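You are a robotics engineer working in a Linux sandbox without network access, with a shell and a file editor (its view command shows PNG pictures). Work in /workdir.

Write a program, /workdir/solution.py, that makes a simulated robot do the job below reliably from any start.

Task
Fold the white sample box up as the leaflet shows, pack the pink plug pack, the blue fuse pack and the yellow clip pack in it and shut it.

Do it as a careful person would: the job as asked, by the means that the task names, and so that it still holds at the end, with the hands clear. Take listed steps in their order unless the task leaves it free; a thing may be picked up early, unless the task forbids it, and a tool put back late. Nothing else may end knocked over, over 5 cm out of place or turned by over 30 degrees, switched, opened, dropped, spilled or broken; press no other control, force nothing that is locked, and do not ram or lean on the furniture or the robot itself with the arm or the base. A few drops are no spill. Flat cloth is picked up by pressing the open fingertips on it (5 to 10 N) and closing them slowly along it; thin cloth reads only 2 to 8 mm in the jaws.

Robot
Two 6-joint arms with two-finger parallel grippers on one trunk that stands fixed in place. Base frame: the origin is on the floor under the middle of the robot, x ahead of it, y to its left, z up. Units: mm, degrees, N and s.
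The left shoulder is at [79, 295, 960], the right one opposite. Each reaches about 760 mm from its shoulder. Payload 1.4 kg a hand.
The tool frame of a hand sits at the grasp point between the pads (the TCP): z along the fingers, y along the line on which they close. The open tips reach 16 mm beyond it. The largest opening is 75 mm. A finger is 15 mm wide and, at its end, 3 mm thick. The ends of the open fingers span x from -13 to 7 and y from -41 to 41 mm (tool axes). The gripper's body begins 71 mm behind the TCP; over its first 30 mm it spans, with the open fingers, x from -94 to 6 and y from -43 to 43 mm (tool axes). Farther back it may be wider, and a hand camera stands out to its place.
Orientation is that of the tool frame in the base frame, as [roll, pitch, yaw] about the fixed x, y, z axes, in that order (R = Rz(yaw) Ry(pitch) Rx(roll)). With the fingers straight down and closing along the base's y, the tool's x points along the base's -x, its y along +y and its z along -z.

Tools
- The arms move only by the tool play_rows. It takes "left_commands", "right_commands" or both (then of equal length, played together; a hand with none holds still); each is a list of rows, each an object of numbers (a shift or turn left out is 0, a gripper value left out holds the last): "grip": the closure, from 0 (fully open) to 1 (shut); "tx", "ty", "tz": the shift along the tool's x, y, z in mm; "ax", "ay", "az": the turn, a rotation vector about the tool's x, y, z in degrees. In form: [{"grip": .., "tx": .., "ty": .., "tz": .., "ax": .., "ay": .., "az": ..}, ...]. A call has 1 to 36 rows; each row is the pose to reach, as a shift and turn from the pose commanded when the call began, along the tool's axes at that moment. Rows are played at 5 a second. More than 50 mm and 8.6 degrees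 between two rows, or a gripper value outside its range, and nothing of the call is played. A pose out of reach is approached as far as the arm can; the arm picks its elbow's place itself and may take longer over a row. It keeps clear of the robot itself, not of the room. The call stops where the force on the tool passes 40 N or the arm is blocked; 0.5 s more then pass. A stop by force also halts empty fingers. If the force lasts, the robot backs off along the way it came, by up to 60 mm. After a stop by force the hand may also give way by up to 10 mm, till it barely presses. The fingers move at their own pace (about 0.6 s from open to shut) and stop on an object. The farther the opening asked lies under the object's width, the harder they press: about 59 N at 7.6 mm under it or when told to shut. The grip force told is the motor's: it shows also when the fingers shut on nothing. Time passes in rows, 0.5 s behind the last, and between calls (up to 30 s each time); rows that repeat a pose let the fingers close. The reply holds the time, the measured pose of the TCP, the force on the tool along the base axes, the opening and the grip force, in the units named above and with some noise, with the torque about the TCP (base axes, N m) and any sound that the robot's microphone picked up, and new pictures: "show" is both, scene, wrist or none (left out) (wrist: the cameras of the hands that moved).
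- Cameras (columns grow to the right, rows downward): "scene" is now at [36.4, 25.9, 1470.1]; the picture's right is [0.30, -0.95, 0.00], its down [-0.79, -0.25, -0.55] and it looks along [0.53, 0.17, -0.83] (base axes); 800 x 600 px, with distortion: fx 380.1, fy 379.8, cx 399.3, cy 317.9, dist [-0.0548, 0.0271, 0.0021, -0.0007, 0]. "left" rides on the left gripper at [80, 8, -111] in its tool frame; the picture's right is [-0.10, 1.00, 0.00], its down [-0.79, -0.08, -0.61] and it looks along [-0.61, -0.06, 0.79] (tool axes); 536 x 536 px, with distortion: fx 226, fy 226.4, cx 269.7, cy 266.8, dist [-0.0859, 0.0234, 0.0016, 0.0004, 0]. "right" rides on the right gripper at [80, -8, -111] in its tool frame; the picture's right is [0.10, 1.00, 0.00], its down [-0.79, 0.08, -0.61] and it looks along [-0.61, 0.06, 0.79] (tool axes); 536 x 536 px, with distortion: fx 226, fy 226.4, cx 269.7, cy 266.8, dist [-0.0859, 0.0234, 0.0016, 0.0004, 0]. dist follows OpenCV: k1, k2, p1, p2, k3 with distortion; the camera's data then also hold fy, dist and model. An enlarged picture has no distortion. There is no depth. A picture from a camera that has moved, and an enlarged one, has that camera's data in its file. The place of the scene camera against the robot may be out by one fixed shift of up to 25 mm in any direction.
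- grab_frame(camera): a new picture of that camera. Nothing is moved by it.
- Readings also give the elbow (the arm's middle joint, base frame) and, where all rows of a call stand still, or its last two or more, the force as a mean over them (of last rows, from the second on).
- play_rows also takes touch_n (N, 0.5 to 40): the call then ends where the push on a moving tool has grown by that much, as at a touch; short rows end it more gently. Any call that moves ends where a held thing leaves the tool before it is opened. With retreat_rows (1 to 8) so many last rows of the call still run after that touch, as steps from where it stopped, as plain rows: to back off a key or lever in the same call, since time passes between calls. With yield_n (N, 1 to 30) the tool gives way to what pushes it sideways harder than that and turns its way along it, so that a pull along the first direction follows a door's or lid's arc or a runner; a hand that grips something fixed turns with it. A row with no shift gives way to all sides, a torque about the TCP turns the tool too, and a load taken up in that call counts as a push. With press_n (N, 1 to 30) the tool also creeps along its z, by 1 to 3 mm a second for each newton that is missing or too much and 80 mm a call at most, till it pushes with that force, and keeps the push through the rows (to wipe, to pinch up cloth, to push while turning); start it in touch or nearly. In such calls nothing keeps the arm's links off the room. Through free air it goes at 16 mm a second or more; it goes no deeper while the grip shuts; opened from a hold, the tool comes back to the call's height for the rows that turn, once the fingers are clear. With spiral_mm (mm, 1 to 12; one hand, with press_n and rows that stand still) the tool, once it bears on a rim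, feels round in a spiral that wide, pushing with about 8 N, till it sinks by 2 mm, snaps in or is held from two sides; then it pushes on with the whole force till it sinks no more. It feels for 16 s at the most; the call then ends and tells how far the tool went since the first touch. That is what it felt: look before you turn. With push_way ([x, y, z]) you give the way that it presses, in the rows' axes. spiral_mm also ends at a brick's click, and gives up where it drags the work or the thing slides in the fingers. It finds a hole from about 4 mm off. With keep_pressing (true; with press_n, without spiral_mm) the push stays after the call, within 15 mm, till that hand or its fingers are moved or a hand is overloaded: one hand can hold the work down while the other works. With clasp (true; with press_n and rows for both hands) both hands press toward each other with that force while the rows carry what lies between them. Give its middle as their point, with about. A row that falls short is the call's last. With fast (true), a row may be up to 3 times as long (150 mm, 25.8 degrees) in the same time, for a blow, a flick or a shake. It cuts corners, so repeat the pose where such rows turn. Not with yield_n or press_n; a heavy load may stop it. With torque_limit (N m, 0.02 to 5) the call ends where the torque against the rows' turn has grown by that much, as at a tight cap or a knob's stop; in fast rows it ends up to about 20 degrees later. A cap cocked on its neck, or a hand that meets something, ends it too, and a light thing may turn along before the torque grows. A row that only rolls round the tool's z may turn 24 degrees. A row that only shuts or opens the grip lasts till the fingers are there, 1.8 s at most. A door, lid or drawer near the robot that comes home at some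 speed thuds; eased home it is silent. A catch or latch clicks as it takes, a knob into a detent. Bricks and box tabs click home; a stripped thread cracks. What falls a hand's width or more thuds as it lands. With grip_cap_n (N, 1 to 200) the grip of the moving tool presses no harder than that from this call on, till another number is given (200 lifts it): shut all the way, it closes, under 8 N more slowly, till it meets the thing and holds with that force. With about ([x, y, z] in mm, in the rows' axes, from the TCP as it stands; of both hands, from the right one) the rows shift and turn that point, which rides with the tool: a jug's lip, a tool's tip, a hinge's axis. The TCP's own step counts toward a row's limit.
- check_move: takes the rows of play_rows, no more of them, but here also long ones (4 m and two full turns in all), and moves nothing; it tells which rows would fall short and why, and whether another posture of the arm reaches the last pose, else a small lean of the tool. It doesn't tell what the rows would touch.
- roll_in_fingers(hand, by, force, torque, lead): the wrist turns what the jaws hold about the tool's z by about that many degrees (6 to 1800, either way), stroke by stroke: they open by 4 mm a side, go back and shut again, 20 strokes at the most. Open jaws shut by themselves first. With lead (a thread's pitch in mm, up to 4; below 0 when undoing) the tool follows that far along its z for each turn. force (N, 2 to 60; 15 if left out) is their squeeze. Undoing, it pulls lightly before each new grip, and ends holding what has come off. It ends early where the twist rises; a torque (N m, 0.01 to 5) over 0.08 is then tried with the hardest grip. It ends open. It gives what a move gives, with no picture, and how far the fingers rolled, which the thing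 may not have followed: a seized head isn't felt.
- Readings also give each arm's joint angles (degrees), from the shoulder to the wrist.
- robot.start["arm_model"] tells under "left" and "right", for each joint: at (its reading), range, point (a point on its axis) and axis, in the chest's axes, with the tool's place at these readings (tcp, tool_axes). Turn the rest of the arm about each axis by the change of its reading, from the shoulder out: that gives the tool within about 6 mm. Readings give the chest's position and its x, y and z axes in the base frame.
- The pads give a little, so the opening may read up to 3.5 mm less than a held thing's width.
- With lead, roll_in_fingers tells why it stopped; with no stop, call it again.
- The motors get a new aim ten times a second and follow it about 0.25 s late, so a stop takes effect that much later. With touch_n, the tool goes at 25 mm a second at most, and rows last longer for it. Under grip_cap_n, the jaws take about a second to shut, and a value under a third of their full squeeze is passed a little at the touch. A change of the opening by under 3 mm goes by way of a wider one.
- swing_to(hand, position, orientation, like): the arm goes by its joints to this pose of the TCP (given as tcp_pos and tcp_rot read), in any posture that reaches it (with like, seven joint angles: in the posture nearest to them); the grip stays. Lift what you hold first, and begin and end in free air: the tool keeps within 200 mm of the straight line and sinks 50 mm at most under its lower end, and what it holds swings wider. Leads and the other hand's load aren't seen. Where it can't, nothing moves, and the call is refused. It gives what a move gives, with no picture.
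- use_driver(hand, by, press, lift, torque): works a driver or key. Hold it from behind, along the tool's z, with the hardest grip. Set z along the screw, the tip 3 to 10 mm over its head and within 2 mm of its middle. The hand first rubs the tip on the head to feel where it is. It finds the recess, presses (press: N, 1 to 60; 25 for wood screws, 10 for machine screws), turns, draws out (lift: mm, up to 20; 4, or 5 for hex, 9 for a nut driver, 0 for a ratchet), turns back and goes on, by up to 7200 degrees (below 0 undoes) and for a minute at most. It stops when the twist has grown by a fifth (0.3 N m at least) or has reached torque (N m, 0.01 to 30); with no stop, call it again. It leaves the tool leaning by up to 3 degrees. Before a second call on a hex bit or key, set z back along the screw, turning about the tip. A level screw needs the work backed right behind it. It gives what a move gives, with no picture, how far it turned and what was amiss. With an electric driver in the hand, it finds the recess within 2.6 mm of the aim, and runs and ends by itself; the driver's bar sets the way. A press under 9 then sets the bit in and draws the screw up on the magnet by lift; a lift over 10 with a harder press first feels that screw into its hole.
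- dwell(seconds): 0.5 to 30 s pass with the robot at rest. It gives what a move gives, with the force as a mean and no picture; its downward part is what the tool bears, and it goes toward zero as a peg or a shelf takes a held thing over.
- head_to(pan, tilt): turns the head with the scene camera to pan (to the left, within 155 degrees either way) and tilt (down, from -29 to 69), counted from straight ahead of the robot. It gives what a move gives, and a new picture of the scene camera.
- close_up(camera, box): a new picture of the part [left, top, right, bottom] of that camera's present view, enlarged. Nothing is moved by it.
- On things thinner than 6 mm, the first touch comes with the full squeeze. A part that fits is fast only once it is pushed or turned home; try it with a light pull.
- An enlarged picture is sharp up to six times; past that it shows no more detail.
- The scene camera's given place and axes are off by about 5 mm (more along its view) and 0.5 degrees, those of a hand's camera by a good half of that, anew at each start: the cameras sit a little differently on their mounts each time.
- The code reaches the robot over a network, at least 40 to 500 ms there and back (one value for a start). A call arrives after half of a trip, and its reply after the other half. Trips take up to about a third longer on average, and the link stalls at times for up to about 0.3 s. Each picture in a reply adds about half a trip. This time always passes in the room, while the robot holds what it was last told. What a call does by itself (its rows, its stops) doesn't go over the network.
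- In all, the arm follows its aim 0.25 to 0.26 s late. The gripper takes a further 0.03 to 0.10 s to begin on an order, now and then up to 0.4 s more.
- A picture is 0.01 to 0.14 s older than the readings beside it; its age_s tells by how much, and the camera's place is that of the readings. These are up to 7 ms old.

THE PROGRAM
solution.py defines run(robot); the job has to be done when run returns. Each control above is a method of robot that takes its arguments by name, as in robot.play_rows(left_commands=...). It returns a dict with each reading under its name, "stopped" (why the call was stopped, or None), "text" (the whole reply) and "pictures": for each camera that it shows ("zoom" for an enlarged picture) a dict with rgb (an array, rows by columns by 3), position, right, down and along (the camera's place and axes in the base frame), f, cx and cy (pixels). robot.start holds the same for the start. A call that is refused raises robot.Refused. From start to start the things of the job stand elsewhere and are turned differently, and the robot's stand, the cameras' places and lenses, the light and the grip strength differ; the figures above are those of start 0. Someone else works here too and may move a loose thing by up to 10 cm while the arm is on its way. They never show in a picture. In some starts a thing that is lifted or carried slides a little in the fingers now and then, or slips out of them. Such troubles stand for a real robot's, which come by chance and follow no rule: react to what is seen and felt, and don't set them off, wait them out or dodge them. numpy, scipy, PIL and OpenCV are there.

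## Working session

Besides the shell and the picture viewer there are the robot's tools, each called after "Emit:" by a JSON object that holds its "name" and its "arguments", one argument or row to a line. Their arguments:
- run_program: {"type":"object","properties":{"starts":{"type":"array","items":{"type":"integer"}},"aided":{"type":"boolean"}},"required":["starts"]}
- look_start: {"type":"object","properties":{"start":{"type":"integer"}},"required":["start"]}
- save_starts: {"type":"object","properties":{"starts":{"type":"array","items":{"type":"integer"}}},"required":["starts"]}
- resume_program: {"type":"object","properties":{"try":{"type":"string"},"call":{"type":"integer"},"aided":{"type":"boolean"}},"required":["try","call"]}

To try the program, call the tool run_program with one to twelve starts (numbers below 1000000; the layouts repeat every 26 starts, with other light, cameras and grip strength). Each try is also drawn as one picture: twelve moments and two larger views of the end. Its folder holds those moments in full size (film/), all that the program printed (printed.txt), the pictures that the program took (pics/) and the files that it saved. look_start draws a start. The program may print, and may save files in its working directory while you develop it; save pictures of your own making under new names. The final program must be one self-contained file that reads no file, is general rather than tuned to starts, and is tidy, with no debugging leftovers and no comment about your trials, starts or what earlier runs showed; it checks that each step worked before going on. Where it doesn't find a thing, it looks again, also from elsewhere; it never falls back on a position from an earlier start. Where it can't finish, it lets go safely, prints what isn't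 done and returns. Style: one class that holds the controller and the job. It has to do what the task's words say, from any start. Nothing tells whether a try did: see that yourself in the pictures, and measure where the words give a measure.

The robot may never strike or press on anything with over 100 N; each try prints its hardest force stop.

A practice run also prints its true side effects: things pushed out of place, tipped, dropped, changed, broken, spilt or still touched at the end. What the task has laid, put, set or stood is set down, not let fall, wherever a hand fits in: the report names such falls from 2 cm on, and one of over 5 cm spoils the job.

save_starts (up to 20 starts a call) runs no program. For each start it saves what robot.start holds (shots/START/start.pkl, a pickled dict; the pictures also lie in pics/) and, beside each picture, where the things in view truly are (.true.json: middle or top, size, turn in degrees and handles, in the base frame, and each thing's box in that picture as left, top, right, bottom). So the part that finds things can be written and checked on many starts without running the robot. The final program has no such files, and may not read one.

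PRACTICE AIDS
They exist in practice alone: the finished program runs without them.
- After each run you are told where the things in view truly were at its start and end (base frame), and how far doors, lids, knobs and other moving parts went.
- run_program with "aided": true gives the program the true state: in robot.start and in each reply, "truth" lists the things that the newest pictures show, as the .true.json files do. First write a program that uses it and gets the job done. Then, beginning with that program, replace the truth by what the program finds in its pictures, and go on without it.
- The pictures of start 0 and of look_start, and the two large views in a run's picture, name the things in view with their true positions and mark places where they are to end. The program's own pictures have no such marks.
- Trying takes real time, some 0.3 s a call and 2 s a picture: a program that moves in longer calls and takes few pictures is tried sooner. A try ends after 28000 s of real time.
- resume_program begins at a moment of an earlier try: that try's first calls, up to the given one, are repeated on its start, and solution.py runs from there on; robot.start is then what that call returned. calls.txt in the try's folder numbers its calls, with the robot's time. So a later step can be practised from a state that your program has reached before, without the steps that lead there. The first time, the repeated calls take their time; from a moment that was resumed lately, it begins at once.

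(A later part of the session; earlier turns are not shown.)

Emit:
{"name": "run_program", "arguments": {
  "starts": [0,1,2,3,4,5,6,7,8,9,10,12],
  "aided": true
}}

```text
start 0: the program ran to its end; ended at 1592 s after 762 calls; force stops 1, the hardest at 40 N; side effects: none; picture: runs/074_start0/film.png
truly, at the start (base frame, mm): white sample box middle [509.0, 208.0, 751.0], turned -24.0 degrees; pink plug pack middle [416.0, -76.0, 759.0], turned 49.0 degrees; white sample box inside top [510.0, 209.0, 753.0], turned -24.0 degrees; blue fuse pack middle [567.0, -78.0, 759.0], turned 167.0 degrees; yellow clip pack middle [564.0, -9.0, 759.0], turned -68.0 degrees; white sample box left front ear middle [389.0, 168.0, 751.0], turned to -0.0 degrees (shut 90.0, open 0.0); white sample box left side middle [424.0, 246.0, 751.0], turned to -0.0 degrees (shut 90.0, open 0.0); orange pilot light middle [440.0, -390.0, 789.0], turned -90.0 degrees; white sample box front wall middle [475.0, 132.0, 751.0], turned to -0.0 degrees (shut 90.0, open 0.0); white sample box wall top middle [465.0, 109.0, 751.0], turned to -0.0 degrees (shut 90.0, open 0.0); white sample box left back ear middle [458.0, 321.0, 751.0], turned to 0.0 degrees (shut 90.0, open 0.0); white sample box inner wall middle [455.0, 86.0, 751.0], turned to 0.0 degrees (shut 90.0, open 0.0); white sample box back wall middle [543.0, 283.0, 751.0], turned to -0.0 degrees (shut 90.0, open 0.0); white sample box left lid wing middle [501.0, 391.0, 751.0], turned to 0.0 degrees (shut 90.0, open 0.0); pin fit test work board middle [510.0, -390.0, 765.0], turned -90.0 degrees; white sample box right front ear middle [559.0, 92.0, 751.0], turned to -0.0 degrees (shut 90.0, open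 0.0)
truly, at the end (base frame, mm): white sample box middle [380.0, 15.0, 751.0], turned -27.0 degrees; pink plug pack middle [353.0, 26.0, 762.0], turned 153.0 degrees; white sample box inside top [381.0, 16.0, 753.0], turned -27.0 degrees; blue fuse pack middle [337.0, -3.0, 762.0], turned 153.0 degrees; yellow clip pack middle [391.0, -17.0, 762.0], turned -117.0 degrees; orange pilot light middle [440.0, -390.0, 789.0], turned -90.0 degrees; white sample box left lid wing middle [363.0, 128.0, 846.0], turned to 91.0 degrees (shut 90.0, open 0.0); white sample box lid flap middle [433.0, 119.0, 907.0], turned to 42.7 degrees (shut 90.0, open 0.0); white sample box lid middle [429.0, 110.0, 838.0], turned to 22.2 degrees (shut 90.0, open 0.0); red trial plug middle [455.0, -230.0, 794.0], turned -90.0 degrees; pin fit test work board middle [510.0, -390.0, 765.0], turned -90.0 degrees; white sample box left back ear middle [365.0, 89.0, 773.0], turned to 88.7 degrees (shut 90.0, open 0.0); pin fit tester middle [558.0, -390.0, 780.0], turned -90.0 degrees; blue trial plug middle [455.0, -165.0, 794.0], turned -90.0 degrees; white sample box right lid wing middle [484.0, 66.0, 846.0], turned to 84.1 degrees (shut 90.0, open 0.0); white sample box back wall middle [415.0, 82.0, 768.0], turned to 49.9 degrees (shut 90.0, open 0.0)
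truly, parts that move: white sample box left front ear turns from 90 (shut) to 0 (open) degrees: -0 at the start, -3.9 to 145 on the way, 89.5 at the end; white sample box left side turns from 90 (shut) to 0 (open) degrees: -0 at the start, -0 to 136.3 on the way, 89.7 at the end; white sample box front wall turns from 90 (shut) to 0 (open) degrees: -0 at the start, -0 to 90.6 on the way, 89.3 at the end; white sample box wall top turns from 90 (shut) to 0 (open) degrees: -0 at the start, -0 to 98 on the way, 93 at the end; white sample box left back ear turns from 90 (shut) to 0 (open) degrees: 0 at the start, -3.9 to 150.1 on the way, 88.7 at the end; white sample box inner wall turns from 90 (shut) to 0 (open) degrees: 0 at the start, 0 to 106.5 on the way, 86.1 at the end; white sample box back wall turns from 90 (shut) to 0 (open) degrees: -0 at the start, -0.6 to 91.7 on the way, 49.9 at the end; white sample box left lid wing turns from 90 (shut) to 0 (open) degrees: 0 at the start, 0 to 91.3 on the way, 91 at the end
Broke an attempt off: the left hand was stopped
Broke an attempt off: the blue fuse pack is not where it was
Stopped: the box was lost from sight. Not done: shutting the box.

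start 1: the program ran to its end; ended at 2240 s after 1000 calls; force stops 0; side effects: none; picture: runs/074_start1/film.png
truly, at the start (base frame, mm): white sample box middle [523.0, 91.0, 751.0], turned 6.0 degrees; pink plug pack middle [409.0, -108.0, 759.0], turned -138.0 degrees; white sample box inside top [523.0, 93.0, 753.0], turned 6.0 degrees; blue fuse pack middle [497.0, -134.0, 759.0], turned -69.0 degrees; yellow clip pack middle [582.0, -147.0, 759.0], turned -74.0 degrees; blue trial plug middle [455.0, -265.0, 794.0], turned -90.0 degrees; white sample box left back ear middle [422.0, 164.0, 751.0], turned to 0.0 degrees (shut 90.0, open 0.0); red trial plug middle [455.0, -330.0, 794.0], turned -90.0 degrees; white sample box left side middle [430.0, 82.0, 751.0], turned to 0.0 degrees (shut 90.0, open 0.0); white sample box left lid wing middle [423.0, 246.0, 752.0], turned to 0.0 degrees (shut 90.0, open 0.0); white sample box left front ear middle [439.0, -3.0, 751.0], turned to -0.0 degrees (shut 90.0, open 0.0); white twin adaptor middle [557.0, -300.0, 786.0], turned -90.0 degrees; white sample box back wall middle [514.0, 174.0, 751.0], turned to 0.0 degrees (shut 90.0, open 0.0); white sample box lid middle [506.0, 252.0, 752.0], turned to 0.0 degrees (shut 90.0, open 0.0); white sample box inner wall middle [537.0, -41.0, 751.0], turned to -0.0 degrees (shut 90.0, open 0.0); white sample box front wall middle [532.0, 9.0, 751.0], turned to 0.0 degrees (shut 90.0, open 0.0)
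truly, at the end (base frame, mm): white sample box middle [520.0, 176.0, 751.0], turned 54.0 degrees; pink plug pack middle [482.0, 157.0, 762.0], turned -130.0 degrees; white sample box inside top [518.0, 177.0, 753.0], turned 54.0 degrees; blue fuse pack middle [540.0, 156.0, 762.0], turned 52.0 degrees; yellow clip pack middle [498.0, 131.0, 776.0], turned -40.0 degrees; white sample box lid flap middle [335.0, 309.0, 766.0], turned to 55.2 degrees (shut 90.0, open 0.0); white sample box right lid wing middle [425.0, 325.0, 767.0], turned to 94.1 degrees (shut 90.0, open 0.0); white sample box lid middle [389.0, 270.0, 752.0], turned to -0.0 degrees (shut 90.0, open 0.0); orange pilot light middle [440.0, -490.0, 789.0], turned -90.0 degrees; white sample box left lid wing middle [347.0, 217.0, 767.0], turned to 89.7 degrees (shut 90.0, open 0.0); red trial plug middle [455.0, -330.0, 794.0], turned -90.0 degrees; white sample box right back ear middle [501.0, 254.0, 778.0], turned to 84.5 degrees (shut 90.0, open 0.0); white sample box back wall middle [452.0, 225.0, 752.0], turned to 0.0 degrees (shut 90.0, open 0.0); blue trial plug middle [455.0, -265.0, 794.0], turned -90.0 degrees; white sample box left back ear middle [436.0, 163.0, 781.0], turned to 84.8 degrees (shut 90.0, open 0.0); pin fit test work board middle [510.0, -490.0, 765.0], turned -90.0 degrees
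truly, parts that move: white sample box left back ear turns from 90 (shut) to 0 (open) degrees: 0 at the start, -0.1 to 156.8 on the way, 84.8 at the end; white sample box left side turns from 90 (shut) to 0 (open) degrees: 0 at the start, 0 to 133.5 on the way, 63.5 at the end; white sample box left lid wing turns from 90 (shut) to 0 (open) degrees: 0 at the start, 0 to 151 on the way, 89.7 at the end; white sample box left front ear turns from 90 (shut) to 0 (open) degrees: -0 at the start, -0.1 to 150.6 on the way, 89.1 at the end; white sample box back wall turns from 90 (shut) to 0 (open) degrees: 0 at the start, -0.6 to 3.4 on the way, 0 at the end; white sample box lid turns from 90 (shut) to 0 (open) degrees: 0 at the start, -0.3 to 0.2 on the way, -0 at the end; white sample box inner wall turns from 90 (shut) to 0 (open) degrees: -0 at the start, -0 to 116.4 on the way, 64.3 at the end; white sample box front wall turns from 90 (shut) to 0 (open) degrees: 0 at the start, -0.1 to 90.7 on the way, 50.2 at the end
Broke an attempt off: the right hand was stopped
FRONT FAILED
BEND FAILED flap
Broke an attempt off: the pink plug pack is not where it was
Broke an attempt off: the box's front wall was missed
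Stopped: the box was lost from sight. Not done: shutting the box.

start 2: the program ran to its end; ended at 1287 s after 693 calls; force stops 2, the hardest at 40 N; side effects: none; picture: runs/074_start2/film.png
truly, at the start (base frame, mm): white sample box middle [438.0, 37.0, 751.0], turned 9.0 degrees; pink plug pack middle [345.0, -156.0, 759.0], turned 70.0 degrees; white sample box inside top [438.0, 38.0, 753.0], turned 9.0 degrees; blue fuse pack middle [428.0, -179.0, 759.0], turned -174.0 degrees; yellow clip pack middle [502.0, -196.0, 759.0], turned -112.0 degrees; blue trial plug middle [405.0, -315.0, 794.0], turned -90.0 degrees; red trial plug middle [405.0, -380.0, 794.0], turned -90.0 degrees; white sample box left side middle [346.0, 22.0, 751.0], turned to 0.0 degrees (shut 90.0, open 0.0); white sample box left back ear middle [333.0, 103.0, 751.0], turned to 0.0 degrees (shut 90.0, open 0.0); white sample box left front ear middle [360.0, -63.0, 751.0], turned to -0.0 degrees (shut 90.0, open 0.0); white twin adaptor middle [507.0, -350.0, 786.0], turned -90.0 degrees; white sample box left lid wing middle [330.0, 185.0, 751.0], turned to 0.0 degrees (shut 90.0, open 0.0); white sample box back wall middle [425.0, 119.0, 751.0], turned to -0.0 degrees (shut 90.0, open 0.0); white sample box front wall middle [452.0, -46.0, 751.0], turned to -0.0 degrees (shut 90.0, open 0.0); white sample box wall top middle [456.0, -70.0, 751.0], turned to -0.0 degrees (shut 90.0, open 0.0); orange pilot light middle [390.0, -540.0, 789.0], turned -90.0 degrees
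truly, at the end (base frame, mm): white sample box middle [462.0, -60.0, 751.0], turned 6.0 degrees; pink plug pack middle [489.0, -41.0, 762.0], turned -175.0 degrees; white sample box inside top [461.0, -58.0, 753.0], turned 6.0 degrees; blue fuse pack middle [488.0, -82.0, 762.0], turned -179.0 degrees; yellow clip pack middle [421.0, -68.0, 762.0], turned -85.0 degrees; red trial plug middle [405.0, -380.0, 794.0], turned -90.0 degrees; orange pilot light middle [390.0, -540.0, 789.0], turned -90.0 degrees; blue trial plug middle [405.0, -315.0, 794.0], turned -90.0 degrees; pin fit test work board middle [460.0, -540.0, 765.0], turned -90.0 degrees; white twin adaptor middle [507.0, -350.0, 786.0], turned -90.0 degrees; white sample box lid flap middle [446.0, 83.0, 895.0], turned to 39.3 degrees (shut 90.0, open 0.0); pin fit tester middle [508.0, -540.0, 780.0], turned -90.0 degrees; white sample box left lid wing middle [383.0, 41.0, 838.0], turned to 88.8 degrees (shut 90.0, open 0.0); white sample box lid middle [449.0, 61.0, 829.0], turned to 23.6 degrees (shut 90.0, open 0.0); white sample box right lid wing middle [518.0, 56.0, 838.0], turned to 83.0 degrees (shut 90.0, open 0.0); white sample box wall top middle [468.0, -118.0, 794.0], turned to 92.9 degrees (shut 90.0, open 0.0)
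truly, parts that move: white sample box left side turns from 90 (shut) to 0 (open) degrees: 0 at the start, 0 to 138.2 on the way, 89.7 at the end; white sample box left back ear turns from 90 (shut) to 0 (open) degrees: 0 at the start, -8 to 154.1 on the way, 90.8 at the end; white sample box left front ear turns from 90 (shut) to 0 (open) degrees: -0 at the start, -8 to 149.2 on the way, 89.5 at the end; white sample box left lid wing turns from 90 (shut) to 0 (open) degrees: 0 at the start, 0 to 150 on the way, 88.8 at the end; white sample box back wall turns from 90 (shut) to 0 (open) degrees: -0 at the start, -0.3 to 91.6 on the way, 38.9 at the end; white sample box front wall turns from 90 (shut) to 0 (open) degrees: -0 at the start, -0.1 to 90.6 on the way, 89.3 at the end; white sample box wall top turns from 90 (shut) to 0 (open) degrees: -0 at the start, -0 to 98.1 on the way, 92.9 at the end; white sample box lid flap turns from 90 (shut) to 0 (open) degrees: 0 at the start, 0 to 94.6 on the way, 39.3 at the end
Broke an attempt off: the left hand was stopped
Broke an attempt off: the left hand was stopped
Stopped: the box was lost from sight. Not done: shutting the box.

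start 3: the program ran to its end; ended at 1847 s after 847 calls; force stops 0; side effects: plug pack on the floor; fuse pack on the floor; sample box inner is still touched; sample box right back ear is still touched; clip pack is still touched; picture: runs/074_start3/film.png
truly, at the start (base frame, mm): white sample box middle [494.0, 110.0, 751.0], turned 20.0 degrees; pink plug pack middle [465.0, -152.0, 759.0], turned -113.0 degrees; white sample box inside top [493.0, 112.0, 753.0], turned 20.0 degrees; blue fuse pack middle [382.0, -93.0, 759.0], turned -161.0 degrees; yellow clip pack middle [562.0, -111.0, 759.0], turned -81.0 degrees; white sample box left back ear middle [378.0, 156.0, 751.0], turned to 0.0 degrees (shut 90.0, open 0.0); white sample box left side middle [406.0, 79.0, 751.0], turned to 0.0 degrees (shut 90.0, open 0.0); white sample box left lid wing middle [360.0, 236.0, 751.0], turned to 0.0 degrees (shut 90.0, open 0.0); white sample box left front ear middle [436.0, -2.0, 751.0], turned to -0.0 degrees (shut 90.0, open 0.0); white sample box back wall middle [465.0, 189.0, 751.0], turned to -0.0 degrees (shut 90.0, open 0.0); blue trial plug middle [455.0, -265.0, 794.0], turned -90.0 degrees; white sample box lid middle [439.0, 262.0, 751.0], turned to -0.0 degrees (shut 90.0, open 0.0); white sample box front wall middle [522.0, 32.0, 751.0], turned to -0.0 degrees (shut 90.0, open 0.0); white sample box wall top middle [531.0, 9.0, 751.0], turned to -0.0 degrees (shut 90.0, open 0.0); red trial plug middle [455.0, -330.0, 794.0], turned -90.0 degrees; white sample box inner wall middle [539.0, -14.0, 751.0], turned to 0.0 degrees (shut 90.0, open 0.0)
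truly, at the end (base frame, mm): white sample box middle [159.0, -480.0, 870.0], turned 45.0 degrees; pink plug pack middle [-159.0, -425.0, 9.0], turned 178.0 degrees; white sample box inside top [158.0, -480.0, 868.0], turned 45.0 degrees; blue fuse pack middle [82.0, -332.0, 9.0], turned 32.0 degrees; yellow clip pack middle [158.0, -442.0, 817.0], turned 24.0 degrees; white sample box inner wall middle [221.0, -443.0, 981.0], turned to 9.1 degrees (shut 90.0, open 0.0); white sample box wall top middle [211.0, -453.0, 960.0], turned to -2.9 degrees (shut 90.0, open 0.0); white sample box front wall middle [200.0, -460.0, 939.0], turned to 6.2 degrees (shut 90.0, open 0.0); white sample box right front ear middle [206.0, -409.0, 896.0], turned to 82.3 degrees (shut 90.0, open 0.0); white sample box left front ear middle [141.0, -476.0, 955.0], turned to 80.6 degrees (shut 90.0, open 0.0); white sample box right side middle [196.0, -417.0, 830.0], turned to 64.7 degrees (shut 90.0, open 0.0); white sample box left side middle [99.0, -512.0, 915.0], turned to 69.9 degrees (shut 90.0, open 0.0); white sample box right back ear middle [144.0, -437.0, 789.0], turned to 74.3 degrees (shut 90.0, open 0.0); white sample box left back ear middle [74.0, -508.0, 850.0], turned to 72.8 degrees (shut 90.0, open 0.0); white sample box back wall middle [117.0, -499.0, 800.0], turned to -1.1 degrees (shut 90.0, open 0.0); orange pilot light middle [440.0, -490.0, 789.0], turned -90.0 degrees
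truly, parts that move: white sample box left back ear turns from 90 (shut) to 0 (open) degrees: 0 at the start, -0.1 to 153.7 on the way, 72.8 at the end; white sample box left side turns from 90 (shut) to 0 (open) degrees: 0 at the start, 0 to 133.1 on the way, 69.9 at the end; white sample box left lid wing turns from 90 (shut) to 0 (open) degrees: 0 at the start, 0 to 151.6 on the way, 89.9 at the end; white sample box left front ear turns from 90 (shut) to 0 (open) degrees: -0 at the start, -0 to 151.7 on the way, 80.6 at the end; white sample box back wall turns from 90 (shut) to 0 (open) degrees: -0 at the start, -1.4 to 4.5 on the way, -1.1 at the end; white sample box lid turns from 90 (shut) to 0 (open) degrees: -0 at the start, -0.2 to 0.4 on the way, -0 at the end; white sample box front wall turns from 90 (shut) to 0 (open) degrees: -0 at the start, -0.1 to 90.6 on the way, 6.2 at the end; white sample box wall top turns from 90 (shut) to 0 (open) degrees: -0 at the start, -2.9 to 98.7 on the way, -2.9 at the end
Broke an attempt off: the right hand was stopped
Broke an attempt off: the right hand was stopped
FRONT FAILED
Broke an attempt off: the box's front wall was missed
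Stopped: the box was lost from sight. Not done: shutting the box.

start 4: the program ran to its end; ended at 2532 s after 1539 calls; force stops 0; side effects: none; picture: runs/074_start4/film.png
truly, at the start (base frame, mm): white sample box middle [448.0, 196.0, 751.0], turned 16.0 degrees; pink plug pack middle [422.0, -119.0, 759.0], turned -90.0 degrees; white sample box inside top [447.0, 197.0, 753.0], turned 16.0 degrees; blue fuse pack middle [515.0, -10.0, 759.0], turned -71.0 degrees; yellow clip pack middle [415.0, -15.0, 759.0], turned -84.0 degrees; white sample box left side middle [358.0, 170.0, 751.0], turned to -0.0 degrees (shut 90.0, open 0.0); blue trial plug middle [405.0, -215.0, 794.0], turned -90.0 degrees; white sample box left back ear middle [336.0, 250.0, 751.0], turned to 0.0 degrees (shut 90.0, open 0.0); white sample box left front ear middle [381.0, 88.0, 751.0], turned to -0.0 degrees (shut 90.0, open 0.0); white sample box back wall middle [425.0, 276.0, 751.0], turned to -0.0 degrees (shut 90.0, open 0.0); red trial plug middle [405.0, -280.0, 794.0], turned -90.0 degrees; white sample box front wall middle [470.0, 115.0, 751.0], turned to -0.0 degrees (shut 90.0, open 0.0); white sample box left lid wing middle [323.0, 331.0, 751.0], turned to 0.0 degrees (shut 90.0, open 0.0); white sample box wall top middle [477.0, 91.0, 751.0], turned to -0.0 degrees (shut 90.0, open 0.0); white sample box lid middle [404.0, 351.0, 751.0], turned to -0.0 degrees (shut 90.0, open 0.0); white sample box inner wall middle [484.0, 68.0, 751.0], turned to 0.0 degrees (shut 90.0, open 0.0)
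truly, at the end (base frame, mm): white sample box middle [405.0, 200.0, 751.0], turned 0.0 degrees; pink plug pack middle [377.0, 234.0, 762.0], turned -1.0 degrees; white sample box inside top [405.0, 202.0, 753.0], turned 0.0 degrees; blue fuse pack middle [375.0, 189.0, 762.0], turned 178.0 degrees; yellow clip pack middle [435.0, 211.0, 762.0], turned -90.0 degrees; white sample box lid flap middle [405.0, 365.0, 863.0], turned to 51.5 degrees (shut 90.0, open 0.0); white sample box left lid wing middle [339.0, 326.0, 812.0], turned to 91.3 degrees (shut 90.0, open 0.0); white sample box lid middle [405.0, 337.0, 800.0], turned to 51.8 degrees (shut 90.0, open 0.0); white sample box right lid wing middle [472.0, 326.0, 811.0], turned to 92.7 degrees (shut 90.0, open 0.0); orange pilot light middle [390.0, -440.0, 789.0], turned -90.0 degrees; white sample box left back ear middle [357.0, 258.0, 773.0], turned to 92.2 degrees (shut 90.0, open 0.0); white sample box back wall middle [405.0, 284.0, 753.0], turned to 3.3 degrees (shut 90.0, open 0.0); white sample box right back ear middle [453.0, 260.0, 773.0], turned to 86.5 degrees (shut 90.0, open 0.0); white sample box left side middle [333.0, 201.0, 773.0], turned to 88.7 degrees (shut 90.0, open 0.0); red trial plug middle [405.0, -280.0, 794.0], turned -90.0 degrees; pin fit test work board middle [460.0, -440.0, 765.0], turned -90.0 degrees
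truly, parts that move: white sample box left side turns from 90 (shut) to 0 (open) degrees: -0 at the start, -0 to 134.1 on the way, 88.7 at the end; white sample box left back ear turns from 90 (shut) to 0 (open) degrees: 0 at the start, -0.6 to 156 on the way, 92.2 at the end; white sample box left front ear turns from 90 (shut) to 0 (open) degrees: -0 at the start, -0.6 to 143.9 on the way, 89.5 at the end; white sample box back wall turns from 90 (shut) to 0 (open) degrees: -0 at the start, -0.3 to 20.5 on the way, 3.3 at the end; white sample box front wall turns from 90 (shut) to 0 (open) degrees: -0 at the start, -0.1 to 90.7 on the way, 89.4 at the end; white sample box left lid wing turns from 90 (shut) to 0 (open) degrees: 0 at the start, 0 to 154.9 on the way, 91.3 at the end; white sample box wall top turns from 90 (shut) to 0 (open) degrees: -0 at the start, -0 to 98.3 on the way, 82.1 at the end; white sample box lid turns from 90 (shut) to 0 (open) degrees: -0 at the start, -0.3 to 93.9 on the way, 51.8 at the end
Broke an attempt off: the left hand was stopped
Stopped: the lid would not stay shut. Not done: shutting the box.

start 5: the program ran to its end; ended at 1362 s after 501 calls; force stops 3, the hardest at 40 N; side effects: none; picture: runs/074_start5/film.png
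truly, at the start (base frame, mm): white sample box middle [423.0, 189.0, 751.0], turned 12.0 degrees; pink plug pack middle [380.0, -50.0, 759.0], turned -110.0 degrees; white sample box inside top [422.0, 190.0, 753.0], turned 12.0 degrees; blue fuse pack middle [460.0, -130.0, 759.0], turned 178.0 degrees; yellow clip pack middle [494.0, -60.0, 759.0], turned -109.0 degrees; white sample box left side middle [331.0, 170.0, 751.0], turned to -0.0 degrees (shut 90.0, open 0.0); white sample box left front ear middle [349.0, 86.0, 751.0], turned to -0.0 degrees (shut 90.0, open 0.0); blue trial plug middle [405.0, -215.0, 794.0], turned -90.0 degrees; white sample box left back ear middle [315.0, 251.0, 751.0], turned to 0.0 degrees (shut 90.0, open 0.0); white sample box front wall middle [439.0, 107.0, 751.0], turned to -0.0 degrees (shut 90.0, open 0.0); red trial plug middle [405.0, -280.0, 794.0], turned -90.0 degrees; white sample box wall top middle [444.0, 83.0, 751.0], turned to -0.0 degrees (shut 90.0, open 0.0); white sample box inner wall middle [449.0, 59.0, 751.0], turned to 0.0 degrees (shut 90.0, open 0.0); white sample box back wall middle [406.0, 270.0, 751.0], turned to -0.0 degrees (shut 90.0, open 0.0); white sample box left lid wing middle [308.0, 332.0, 751.0], turned to 0.0 degrees (shut 90.0, open 0.0); white twin adaptor middle [507.0, -250.0, 786.0], turned -90.0 degrees
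truly, at the end (base frame, mm): white sample box middle [398.0, 194.0, 751.0], turned 11.0 degrees; pink plug pack middle [365.0, 212.0, 762.0], turned -168.0 degrees; white sample box inside top [397.0, 195.0, 753.0], turned 11.0 degrees; blue fuse pack middle [374.0, 161.0, 762.0], turned -169.0 degrees; yellow clip pack middle [422.0, 204.0, 762.0], turned -78.0 degrees; white sample box lid flap middle [353.0, 416.0, 766.0], turned to 56.3 degrees (shut 90.0, open 0.0); white sample box left lid wing middle [300.0, 341.0, 767.0], turned to 90.5 degrees (shut 90.0, open 0.0); orange pilot light middle [390.0, -440.0, 789.0], turned -90.0 degrees; white sample box lid middle [366.0, 352.0, 752.0], turned to -0.0 degrees (shut 90.0, open 0.0); white sample box right lid wing middle [430.0, 367.0, 767.0], turned to 92.9 degrees (shut 90.0, open 0.0); white sample box left back ear middle [336.0, 240.0, 777.0], turned to 92.3 degrees (shut 90.0, open 0.0); white sample box back wall middle [381.0, 275.0, 752.0], turned to 0.0 degrees (shut 90.0, open 0.0); white sample box right back ear middle [436.0, 261.0, 777.0], turned to 88.8 degrees (shut 90.0, open 0.0); red trial plug middle [405.0, -280.0, 794.0], turned -90.0 degrees; white sample box left side middle [324.0, 179.0, 773.0], turned to 79.5 degrees (shut 90.0, open 0.0); pin fit test work board middle [460.0, -440.0, 765.0], turned -90.0 degrees
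truly, parts that move: white sample box left side turns from 90 (shut) to 0 (open) degrees: -0 at the start, -0 to 133.7 on the way, 79.5 at the end; white sample box left front ear turns from 90 (shut) to 0 (open) degrees: -0 at the start, -0 to 143.4 on the way, 71.2 at the end; white sample box left back ear turns from 90 (shut) to 0 (open) degrees: 0 at the start, -0.1 to 156.2 on the way, 92.3 at the end; white sample box front wall turns from 90 (shut) to 0 (open) degrees: -0 at the start, -0 to 1.2 on the way, 0.8 at the end; white sample box wall top turns from 90 (shut) to 0 (open) degrees: -0 at the start, -0 to 3.3 on the way, 3.2 at the end; white sample box inner wall turns from 90 (shut) to 0 (open) degrees: 0 at the start, 0 to 14 on the way, 13.8 at the end; white sample box back wall turns from 90 (shut) to 0 (open) degrees: -0 at the start, -0.5 to 0.2 on the way, 0 at the end; white sample box left lid wing turns from 90 (shut) to 0 (open) degrees: 0 at the start, 0 to 151.8 on the way, 90.5 at the end
Broke an attempt off: the left hand was stopped
Broke an attempt off: the right hand was stopped
Broke an attempt off: the right hand was stopped
Broke an attempt off: the right hand was stopped
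FRONT FAILED
Broke an attempt off: the box's front wall was missed
Broke an attempt off: the box's front wall was missed
Broke an attempt off: the box's front wall was missed
Broke an attempt off: the box's front wall was missed
Broke an attempt off: the box's front wall was missed
Broke an attempt off: the box's front wall was missed
Stopped: the lid would not stay shut. Not done: shutting the box.

start 6: the program ran to its end; ended at 2107 s after 1574 calls; force stops 4, the hardest at 44 N; side effects: none; picture: runs/074_start6/film.png
truly, at the start (base frame, mm): white sample box middle [481.0, 126.0, 751.0], turned -21.0 degrees; pink plug pack middle [459.0, -168.0, 759.0], turned -96.0 degrees; white sample box inside top [482.0, 128.0, 753.0], turned -21.0 degrees; blue fuse pack middle [565.0, -115.0, 759.0], turned -118.0 degrees; yellow clip pack middle [398.0, -67.0, 759.0], turned 91.0 degrees; white sample box left side middle [394.0, 160.0, 751.0], turned to -0.0 degrees (shut 90.0, open 0.0); white sample box left front ear middle [364.0, 80.0, 751.0], turned to -0.0 degrees (shut 90.0, open 0.0); white sample box left back ear middle [424.0, 237.0, 751.0], turned to 0.0 degrees (shut 90.0, open 0.0); white sample box front wall middle [451.0, 48.0, 751.0], turned to -0.0 degrees (shut 90.0, open 0.0); white sample box wall top middle [443.0, 25.0, 751.0], turned to -0.0 degrees (shut 90.0, open 0.0); white sample box inner wall middle [434.0, 2.0, 751.0], turned to 0.0 degrees (shut 90.0, open 0.0); blue trial plug middle [455.0, -265.0, 794.0], turned -90.0 degrees; white sample box back wall middle [511.0, 204.0, 751.0], turned to -0.0 degrees (shut 90.0, open 0.0); white sample box left lid wing middle [463.0, 309.0, 751.0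], turned to 0.0 degrees (shut 90.0, open 0.0); red trial plug middle [455.0, -330.0, 794.0], turned -90.0 degrees; white sample box lid middle [539.0, 277.0, 751.0], turned to -0.0 degrees (shut 90.0, open 0.0)
truly, at the end (base frame, mm): white sample box middle [474.0, 126.0, 751.0], turned 23.0 degrees; pink plug pack middle [433.0, 135.0, 762.0], turned 20.0 degrees; white sample box inside top [473.0, 127.0, 753.0], turned 23.0 degrees; blue fuse pack middle [461.0, 92.0, 762.0], turned -156.0 degrees; yellow clip pack middle [508.0, 139.0, 762.0], turned 112.0 degrees; white sample box lid flap middle [405.0, 292.0, 852.0], turned to 53.9 degrees (shut 90.0, open 0.0); white sample box left lid wing middle [360.0, 224.0, 807.0], turned to 87.7 degrees (shut 90.0, open 0.0); white sample box lid middle [419.0, 259.0, 794.0], turned to 42.8 degrees (shut 90.0, open 0.0); white sample box right lid wing middle [484.0, 276.0, 807.0], turned to 89.5 degrees (shut 90.0, open 0.0); orange pilot light middle [440.0, -490.0, 789.0], turned -90.0 degrees; red trial plug middle [455.0, -330.0, 794.0], turned -90.0 degrees; white sample box back wall middle [442.0, 202.0, 753.0], turned to 2.9 degrees (shut 90.0, open 0.0); blue trial plug middle [455.0, -265.0, 794.0], turned -90.0 degrees; white sample box left back ear middle [408.0, 161.0, 773.0], turned to 91.1 degrees (shut 90.0, open 0.0); white sample box right back ear middle [495.0, 199.0, 773.0], turned to 87.7 degrees (shut 90.0, open 0.0); pin fit test work board middle [510.0, -490.0, 765.0], turned -90.0 degrees
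truly, parts that move: white sample box left side turns from 90 (shut) to 0 (open) degrees: -0 at the start, -0 to 129.5 on the way, 88.8 at the end; white sample box left front ear turns from 90 (shut) to 0 (open) degrees: -0 at the start, -0 to 152.7 on the way, 89.5 at the end; white sample box left back ear turns from 90 (shut) to 0 (open) degrees: 0 at the start, 0 to 155.8 on the way, 91.1 at the end; white sample box front wall turns from 90 (shut) to 0 (open) degrees: -0 at the start, -0.1 to 91.9 on the way, 89.3 at the end; white sample box wall top turns from 90 (shut) to 0 (open) degrees: -0 at the start, -0 to 98.8 on the way, 84.9 at the end; white sample box inner wall turns from 90 (shut) to 0 (open) degrees: 0 at the start, 0 to 105.5 on the way, 94.1 at the end; white sample box back wall turns from 90 (shut) to 0 (open) degrees: -0 at the start, -0.3 to 18.1 on the way, 2.9 at the end; white sample box left lid wing turns from 90 (shut) to 0 (open) degrees: 0 at the start, 0 to 149 on the way, 87.7 at the end
Broke an attempt off: the left hand was stopped
Broke an attempt off: the left hand was stopped
Broke an attempt off: the box has moved
Broke an attempt off: the right hand was stopped
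Broke an attempt off: the right hand was stopped
Broke an attempt off: the right hand was stopped
Stopped: the lid would not stay shut. Not done: shutting the box.

start 7: the program ran to its end; ended at 1734 s after 951 calls; force stops 0; side effects: none; picture: runs/074_start7/film.png
truly, at the start (base frame, mm): white sample box middle [458.0, 43.0, 751.0], turned -5.0 degrees; pink plug pack middle [357.0, -225.0, 759.0], turned -95.0 degrees; white sample box inside top [458.0, 44.0, 753.0], turned -5.0 degrees; blue fuse pack middle [452.0, -289.0, 759.0], turned 8.0 degrees; yellow clip pack middle [484.0, -187.0, 759.0], turned -68.0 degrees; blue trial plug middle [405.0, -365.0, 794.0], turned -90.0 degrees; white sample box left side middle [365.0, 50.0, 751.0], turned to -0.0 degrees (shut 90.0, open 0.0); white sample box left front ear middle [358.0, -35.0, 751.0], turned to -0.0 degrees (shut 90.0, open 0.0); red trial plug middle [405.0, -430.0, 794.0], turned -90.0 degrees; white sample box left back ear middle [372.0, 133.0, 751.0], turned to 0.0 degrees (shut 90.0, open 0.0); white sample box inner wall middle [447.0, -90.0, 751.0], turned to 0.0 degrees (shut 90.0, open 0.0); white twin adaptor middle [507.0, -400.0, 786.0], turned -90.0 degrees; white sample box front wall middle [451.0, -40.0, 751.0], turned to -0.0 degrees (shut 90.0, open 0.0); white sample box wall top middle [449.0, -65.0, 751.0], turned to -0.0 degrees (shut 90.0, open 0.0); white sample box back wall middle [465.0, 126.0, 751.0], turned to -0.0 degrees (shut 90.0, open 0.0); white sample box left lid wing middle [389.0, 213.0, 751.0], turned to 0.0 degrees (shut 90.0, open 0.0)
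truly, at the end (base frame, mm): white sample box middle [399.0, -119.0, 751.0], turned -11.0 degrees; pink plug pack middle [437.0, -95.0, 762.0], turned -9.0 degrees; white sample box inside top [400.0, -117.0, 753.0], turned -11.0 degrees; blue fuse pack middle [414.0, -150.0, 762.0], turned -13.0 degrees; yellow clip pack middle [361.0, -108.0, 762.0], turned -106.0 degrees; red trial plug middle [405.0, -430.0, 794.0], turned -90.0 degrees; blue trial plug middle [405.0, -365.0, 794.0], turned -90.0 degrees; orange pilot light middle [390.0, -590.0, 789.0], turned -90.0 degrees; white twin adaptor middle [507.0, -400.0, 786.0], turned -90.0 degrees; white sample box wall top middle [388.0, -177.0, 795.0], turned to 89.3 degrees (shut 90.0, open 0.0); white sample box left front ear middle [344.0, -168.0, 773.0], turned to 89.5 degrees (shut 90.0, open 0.0); white sample box front wall middle [388.0, -180.0, 773.0], turned to 89.3 degrees (shut 90.0, open 0.0); pin fit test work board middle [460.0, -590.0, 765.0], turned -90.0 degrees; white sample box inner wall middle [389.0, -173.0, 773.0], turned to 89.8 degrees (shut 90.0, open 0.0); pin fit tester middle [508.0, -590.0, 780.0], turned -90.0 degrees; white sample box left side middle [329.0, -106.0, 773.0], turned to 89.2 degrees (shut 90.0, open 0.0)
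truly, parts that move: white sample box left side turns from 90 (shut) to 0 (open) degrees: -0 at the start, -0 to 133 on the way, 89.2 at the end; white sample box left front ear turns from 90 (shut) to 0 (open) degrees: -0 at the start, -0.2 to 141.2 on the way, 89.5 at the end; white sample box left back ear turns from 90 (shut) to 0 (open) degrees: 0 at the start, -0.2 to 158 on the way, 92.7 at the end; white sample box inner wall turns from 90 (shut) to 0 (open) degrees: 0 at the start, 0 to 104.4 on the way, 89.8 at the end; white sample box front wall turns from 90 (shut) to 0 (open) degrees: -0 at the start, -0.2 to 90.6 on the way, 89.3 at the end; white sample box wall top turns from 90 (shut) to 0 (open) degrees: -0 at the start, -0 to 96.9 on the way, 89.3 at the end; white sample box back wall turns from 90 (shut) to 0 (open) degrees: -0 at the start, -0.3 to 91.4 on the way, 43 at the end; white sample box left lid wing turns from 90 (shut) to 0 (open) degrees: 0 at the start, 0 to 155.9 on the way, 92.1 at the end
Broke an attempt off: the pink plug pack is not where it was
The box is folded, packed and shut.

start 8: the program ran to its end; ended at 1143 s after 498 calls; force stops 4, the hardest at 40 N; side effects: none; picture: runs/074_start8/film.png
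truly, at the start (base frame, mm): white sample box middle [410.0, 37.0, 751.0], turned -18.0 degrees; pink plug pack middle [364.0, -270.0, 759.0], turned -65.0 degrees; white sample box inside top [410.0, 39.0, 753.0], turned -18.0 degrees; blue fuse pack middle [294.0, -146.0, 759.0], turned 89.0 degrees; yellow clip pack middle [444.0, -239.0, 759.0], turned -104.0 degrees; blue trial plug middle [355.0, -365.0, 794.0], turned -90.0 degrees; white sample box left side middle [321.0, 66.0, 751.0], turned to -0.0 degrees (shut 90.0, open 0.0); white sample box left front ear middle [295.0, -16.0, 751.0], turned to -0.0 degrees (shut 90.0, open 0.0); white sample box left back ear middle [346.0, 144.0, 751.0], turned to 0.0 degrees (shut 90.0, open 0.0); white sample box front wall middle [385.0, -42.0, 751.0], turned to -0.0 degrees (shut 90.0, open 0.0); white sample box wall top middle [377.0, -66.0, 751.0], turned to -0.0 degrees (shut 90.0, open 0.0); red trial plug middle [355.0, -430.0, 794.0], turned -90.0 degrees; white sample box inner wall middle [370.0, -89.0, 751.0], turned to 0.0 degrees (shut 90.0, open 0.0); white sample box back wall middle [435.0, 117.0, 751.0], turned to -0.0 degrees (shut 90.0, open 0.0); white twin adaptor middle [457.0, -400.0, 786.0], turned -90.0 degrees; white sample box left lid wing middle [381.0, 219.0, 751.0], turned to 0.0 degrees (shut 90.0, open 0.0)
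truly, at the end (base frame, mm): white sample box middle [377.0, 44.0, 751.0], turned -11.0 degrees; pink plug pack middle [348.0, 69.0, 762.0], turned 166.0 degrees; white sample box inside top [377.0, 45.0, 753.0], turned -11.0 degrees; blue fuse pack middle [345.0, 25.0, 762.0], turned 169.0 degrees; yellow clip pack middle [409.0, 37.0, 762.0], turned -101.0 degrees; red trial plug middle [355.0, -430.0, 794.0], turned -90.0 degrees; blue trial plug middle [355.0, -365.0, 794.0], turned -90.0 degrees; orange pilot light middle [340.0, -590.0, 789.0], turned -90.0 degrees; white sample box lid flap middle [419.0, 267.0, 765.0], turned to 53.1 degrees (shut 90.0, open 0.0); white sample box left lid wing middle [342.0, 217.0, 767.0], turned to 91.2 degrees (shut 90.0, open 0.0); white twin adaptor middle [457.0, -400.0, 786.0], turned -90.0 degrees; white sample box lid middle [407.0, 202.0, 752.0], turned to 0.0 degrees (shut 90.0, open 0.0); pin fit test work board middle [410.0, -590.0, 765.0], turned -90.0 degrees; white sample box right lid wing middle [473.0, 192.0, 767.0], turned to 89.2 degrees (shut 90.0, open 0.0); pin fit tester middle [458.0, -590.0, 780.0], turned -90.0 degrees; white sample box left back ear middle [337.0, 110.0, 777.0], turned to 90.7 degrees (shut 90.0, open 0.0)
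truly, parts that move: white sample box left side turns from 90 (shut) to 0 (open) degrees: -0 at the start, -0 to 134.8 on the way, 80 at the end; white sample box left front ear turns from 90 (shut) to 0 (open) degrees: -0 at the start, -1.2 to 139.9 on the way, 81.8 at the end; white sample box left back ear turns from 90 (shut) to 0 (open) degrees: 0 at the start, -1.2 to 154.3 on the way, 90.7 at the end; white sample box front wall turns from 90 (shut) to 0 (open) degrees: -0 at the start, -0 to 0.1 on the way, 0.1 at the end; white sample box wall top turns from 90 (shut) to 0 (open) degrees: -0 at the start, -0 to 1.3 on the way, 1.1 at the end; white sample box inner wall turns from 90 (shut) to 0 (open) degrees: 0 at the start, 0 to 14.3 on the way, 14 at the end; white sample box back wall turns from 90 (shut) to 0 (open) degrees: -0 at the start, -0.1 to 1.3 on the way, 0 at the end; white sample box left lid wing turns from 90 (shut) to 0 (open) degrees: 0 at the start, 0 to 153.9 on the way, 91.2 at the end
Broke an attempt off: the left hand was stopped
Broke an attempt off: the left hand was stopped
Broke an attempt off: the right hand was stopped
Broke an attempt off: the right hand was stopped
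Broke an attempt off: the right hand was stopped
FRONT FAILED
Broke an attempt off: the box's front wall was missed
Broke an attempt off: the box's front wall was missed
Broke an attempt off: the box's front wall was missed
Broke an attempt off: the box's front wall was missed
Broke an attempt off: the box's front wall was missed
Broke an attempt off: the box's front wall was missed
Stopped: the lid would not stay shut. Not done: shutting the box.

start 9: the program ran to its end; ended at 3088 s after 1790 calls; force stops 0; side effects: none; picture: runs/074_start9/film.png
truly, at the start (base frame, mm): white sample box middle [549.0, 150.0, 751.0], turned 26.0 degrees; pink plug pack middle [502.0, -50.0, 759.0], turned -83.0 degrees; white sample box inside top [548.0, 151.0, 753.0], turned 26.0 degrees; blue fuse pack middle [547.0, -133.0, 759.0], turned -83.0 degrees; yellow clip pack middle [610.0, -67.0, 759.0], turned -86.0 degrees; white sample box left back ear middle [429.0, 184.0, 751.0], turned to 0.0 degrees (shut 90.0, open 0.0); white sample box left lid wing middle [403.0, 261.0, 751.0], turned to 0.0 degrees (shut 90.0, open 0.0); white sample box left side middle [465.0, 109.0, 751.0], turned to -0.0 degrees (shut 90.0, open 0.0); orange pilot light middle [490.0, -440.0, 789.0], turned -90.0 degrees; white sample box left front ear middle [502.0, 33.0, 751.0], turned to -0.0 degrees (shut 90.0, open 0.0); white sample box back wall middle [513.0, 225.0, 751.0], turned to -0.0 degrees (shut 90.0, open 0.0); white sample box lid middle [478.0, 295.0, 751.0], turned to -0.0 degrees (shut 90.0, open 0.0); red trial plug middle [505.0, -280.0, 794.0], turned -90.0 degrees; white sample box lid flap middle [446.0, 361.0, 751.0], turned to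 0.0 degrees (shut 90.0, open 0.0); white sample box front wall middle [585.0, 75.0, 751.0], turned to -0.0 degrees (shut 90.0, open 0.0); pin fit test work board middle [560.0, -440.0, 765.0], turned -90.0 degrees
truly, at the end (base frame, mm): white sample box middle [505.0, 114.0, 751.0], turned 28.0 degrees; pink plug pack middle [472.0, 120.0, 762.0], turned 29.0 degrees; white sample box inside top [504.0, 116.0, 753.0], turned 28.0 degrees; blue fuse pack middle [497.0, 84.0, 762.0], turned -152.0 degrees; yellow clip pack middle [533.0, 129.0, 762.0], turned -62.0 degrees; white sample box lid flap middle [422.0, 272.0, 851.0], turned to 54.4 degrees (shut 90.0, open 0.0); white sample box left lid wing middle [383.0, 201.0, 806.0], turned to 90.6 degrees (shut 90.0, open 0.0); white sample box lid middle [438.0, 241.0, 793.0], turned to 47.2 degrees (shut 90.0, open 0.0); white sample box right lid wing middle [501.0, 263.0, 806.0], turned to 93.4 degrees (shut 90.0, open 0.0); orange pilot light middle [490.0, -440.0, 789.0], turned -90.0 degrees; white sample box back wall middle [466.0, 188.0, 751.0], turned to 0.0 degrees (shut 90.0, open 0.0); white sample box left back ear middle [436.0, 143.0, 773.0], turned to 92.4 degrees (shut 90.0, open 0.0); white sample box right back ear middle [519.0, 189.0, 773.0], turned to 87.0 degrees (shut 90.0, open 0.0); red trial plug middle [505.0, -280.0, 794.0], turned -90.0 degrees; blue trial plug middle [505.0, -215.0, 794.0], turned -90.0 degrees; white sample box left side middle [442.0, 81.0, 773.0], turned to 89.7 degrees (shut 90.0, open 0.0)
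truly, parts that move: white sample box left back ear turns from 90 (shut) to 0 (open) degrees: 0 at the start, -2 to 157.2 on the way, 92.4 at the end; white sample box left lid wing turns from 90 (shut) to 0 (open) degrees: 0 at the start, 0 to 153.7 on the way, 90.6 at the end; white sample box left side turns from 90 (shut) to 0 (open) degrees: -0 at the start, -0 to 135.3 on the way, 89.7 at the end; white sample box left front ear turns from 90 (shut) to 0 (open) degrees: -0 at the start, -2 to 147.6 on the way, 89.5 at the end; white sample box back wall turns from 90 (shut) to 0 (open) degrees: -0 at the start, -0.3 to 13.1 on the way, 0 at the end; white sample box lid turns from 90 (shut) to 0 (open) degrees: -0 at the start, -0.3 to 92.3 on the way, 47.2 at the end; white sample box lid flap turns from 90 (shut) to 0 (open) degrees: 0 at the start, 0 to 96.7 on the way, 54.4 at the end; white sample box front wall turns from 90 (shut) to 0 (open) degrees: -0 at the start, -25.7 to 90.8 on the way, 89.4 at the end
Broke an attempt off: the right hand was stopped
Stopped: the lid would not stay shut. Not done: shutting the box.

start 10: the program ran to its end; ended at 1447 s after 758 calls; force stops 2, the hardest at 40 N; side effects: none; picture: runs/074_start10/film.png
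truly, at the start (base frame, mm): white sample box middle [374.0, 131.0, 751.0], turned -8.0 degrees; pink plug pack middle [344.0, -105.0, 759.0], turned 23.0 degrees; white sample box inside top [374.0, 133.0, 753.0], turned -8.0 degrees; blue fuse pack middle [415.0, -102.0, 759.0], turned -88.0 degrees; yellow clip pack middle [480.0, -74.0, 759.0], turned -93.0 degrees; blue trial plug middle [355.0, -215.0, 794.0], turned -90.0 degrees; red trial plug middle [355.0, -280.0, 794.0], turned -90.0 degrees; white sample box left front ear middle [271.0, 59.0, 751.0], turned to -0.0 degrees (shut 90.0, open 0.0); white sample box left side middle [282.0, 143.0, 751.0], turned to -0.0 degrees (shut 90.0, open 0.0); white twin adaptor middle [457.0, -250.0, 786.0], turned -90.0 degrees; white sample box front wall middle [363.0, 49.0, 751.0], turned to -0.0 degrees (shut 90.0, open 0.0); white sample box wall top middle [360.0, 24.0, 751.0], turned to -0.0 degrees (shut 90.0, open 0.0); white sample box inner wall middle [357.0, 0.0, 751.0], turned to 0.0 degrees (shut 90.0, open 0.0); white sample box left back ear middle [293.0, 225.0, 751.0], turned to 0.0 degrees (shut 90.0, open 0.0); white sample box back wall middle [385.0, 214.0, 751.0], turned to -0.0 degrees (shut 90.0, open 0.0); white sample box right front ear middle [455.0, 34.0, 751.0], turned to -0.0 degrees (shut 90.0, open 0.0)
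truly, at the end (base frame, mm): white sample box middle [336.0, 59.0, 751.0], turned -5.0 degrees; pink plug pack middle [314.0, 82.0, 762.0], turned 174.0 degrees; white sample box inside top [337.0, 60.0, 753.0], turned -5.0 degrees; blue fuse pack middle [309.0, 29.0, 762.0], turned -5.0 degrees; yellow clip pack middle [375.0, 43.0, 762.0], turned -99.0 degrees; orange pilot light middle [340.0, -440.0, 789.0], turned -90.0 degrees; white sample box lid flap middle [346.0, 164.0, 903.0], turned to 58.1 degrees (shut 90.0, open 0.0); red trial plug middle [355.0, -280.0, 794.0], turned -90.0 degrees; pin fit test work board middle [410.0, -440.0, 765.0], turned -90.0 degrees; white sample box lid middle [346.0, 164.0, 836.0], turned to 33.2 degrees (shut 90.0, open 0.0); white sample box left lid wing middle [278.0, 155.0, 843.0], turned to 90.4 degrees (shut 90.0, open 0.0); pin fit tester middle [458.0, -440.0, 780.0], turned -90.0 degrees; blue trial plug middle [355.0, -215.0, 794.0], turned -90.0 degrees; white sample box right lid wing middle [411.0, 143.0, 842.0], turned to 90.7 degrees (shut 90.0, open 0.0); white twin adaptor middle [457.0, -250.0, 786.0], turned -90.0 degrees; white sample box back wall middle [343.0, 136.0, 766.0], turned to 43.8 degrees (shut 90.0, open 0.0)
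truly, parts that move: white sample box left front ear turns from 90 (shut) to 0 (open) degrees: -0 at the start, -0 to 143.1 on the way, 89.6 at the end; white sample box left side turns from 90 (shut) to 0 (open) degrees: -0 at the start, -0 to 131.9 on the way, 91.4 at the end; white sample box front wall turns from 90 (shut) to 0 (open) degrees: -0 at the start, -0 to 90.7 on the way, 89.4 at the end; white sample box wall top turns from 90 (shut) to 0 (open) degrees: -0 at the start, -0 to 98.5 on the way, 94.1 at the end; white sample box inner wall turns from 90 (shut) to 0 (open) degrees: 0 at the start, 0 to 104.8 on the way, 85 at the end; white sample box left back ear turns from 90 (shut) to 0 (open) degrees: 0 at the start, 0 to 154.2 on the way, 91.2 at the end; white sample box back wall turns from 90 (shut) to 0 (open) degrees: -0 at the start, -0.2 to 91.4 on the way, 43.8 at the end; white sample box right front ear turns from 90 (shut) to 0 (open) degrees: -0 at the start, -0 to 145.8 on the way, 89.6 at the end
Broke an attempt off: the left hand was stopped
Broke an attempt off: the right hand was stopped
Broke an attempt off: the right hand was stopped
Stopped: the box was lost from sight. Not done: shutting the box.

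start 12: the program ran to its end; ended at 2063 s after 902 calls; force stops 0; side effects: none; picture: runs/074_start12/film.png
truly, at the start (base frame, mm): white sample box middle [499.0, 137.0, 751.0], turned 1.0 degrees; pink plug pack middle [416.0, -23.0, 759.0], turned -77.0 degrees; white sample box inside top [499.0, 139.0, 753.0], turned 1.0 degrees; blue fuse pack middle [489.0, -88.0, 759.0], turned 92.0 degrees; yellow clip pack middle [420.0, -135.0, 759.0], turned 91.0 degrees; blue trial plug middle [455.0, -215.0, 794.0], turned -90.0 degrees; red trial plug middle [455.0, -280.0, 794.0], turned -90.0 degrees; white sample box left side middle [406.0, 136.0, 751.0], turned to -0.0 degrees (shut 90.0, open 0.0); white sample box left back ear middle [405.0, 218.0, 751.0], turned to 0.0 degrees (shut 90.0, open 0.0); white sample box left front ear middle [407.0, 51.0, 751.0], turned to -0.0 degrees (shut 90.0, open 0.0); white sample box left lid wing middle [414.0, 300.0, 751.0], turned to 0.0 degrees (shut 90.0, open 0.0); white twin adaptor middle [557.0, -250.0, 786.0], turned -90.0 degrees; white sample box inner wall middle [501.0, 5.0, 751.0], turned to 0.0 degrees (shut 90.0, open 0.0); white sample box back wall middle [498.0, 221.0, 751.0], turned to -0.0 degrees (shut 90.0, open 0.0); white sample box front wall middle [500.0, 54.0, 751.0], turned to -0.0 degrees (shut 90.0, open 0.0); white sample box wall top middle [501.0, 29.0, 751.0], turned to -0.0 degrees (shut 90.0, open 0.0)
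truly, at the end (base frame, mm): white sample box middle [466.0, 25.0, 751.0], turned -2.0 degrees; white sample box inside top [466.0, 27.0, 753.0], turned -2.0 degrees; orange pilot light middle [440.0, -440.0, 789.0], turned -90.0 degrees; red trial plug middle [455.0, -280.0, 794.0], turned -90.0 degrees; pin fit test work board middle [510.0, -440.0, 765.0], turned -90.0 degrees; blue trial plug middle [455.0, -215.0, 794.0], turned -90.0 degrees; pin fit tester middle [558.0, -440.0, 780.0], turned -90.0 degrees; white sample box left back ear middle [421.0, 85.0, 773.0], turned to 89.6 degrees (shut 90.0, open 0.0); white sample box back wall middle [468.0, 88.0, 773.0], turned to 87.3 degrees (shut 90.0, open 0.0); white twin adaptor middle [557.0, -250.0, 786.0], turned -90.0 degrees; white sample box left lid wing middle [399.0, 32.0, 775.0], turned to 90.2 degrees (shut 90.0, open 0.0); white sample box left side middle [394.0, 27.0, 773.0], turned to 89.8 degrees (shut 90.0, open 0.0); white sample box lid middle [466.0, 32.0, 791.0], turned to 96.0 degrees (shut 90.0, open 0.0)
truly, parts that move: white sample box left side turns from 90 (shut) to 0 (open) degrees: -0 at the start, -0 to 135.8 on the way, 89.8 at the end; white sample box left back ear turns from 90 (shut) to 0 (open) degrees: 0 at the start, -3 to 161.2 on the way, 89.6 at the end; white sample box left front ear turns from 90 (shut) to 0 (open) degrees: -0 at the start, -3 to 149.1 on the way, 89.5 at the end; white sample box left lid wing turns from 90 (shut) to 0 (open) degrees: 0 at the start, 0 to 152.3 on the way, 90.2 at the end; white sample box inner wall turns from 90 (shut) to 0 (open) degrees: 0 at the start, 0 to 108.6 on the way, 94.2 at the end; white sample box back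 wall turns from 90 (shut) to 0 (open) degrees: -0 at the start, -0.4 to 91.4 on the way, 87.3 at the end; white sample box front wall turns from 90 (shut) to 0 (open) degrees: -0 at the start, -0.1 to 90.7 on the way, 89.4 at the end; white sample box wall top turns from 90 (shut) to 0 (open) degrees: -0 at the start, -0 to 97.3 on the way, 86.4 at the end
Broke an attempt off: the yellow clip pack is not where it was
The box is folded, packed and shut.
```

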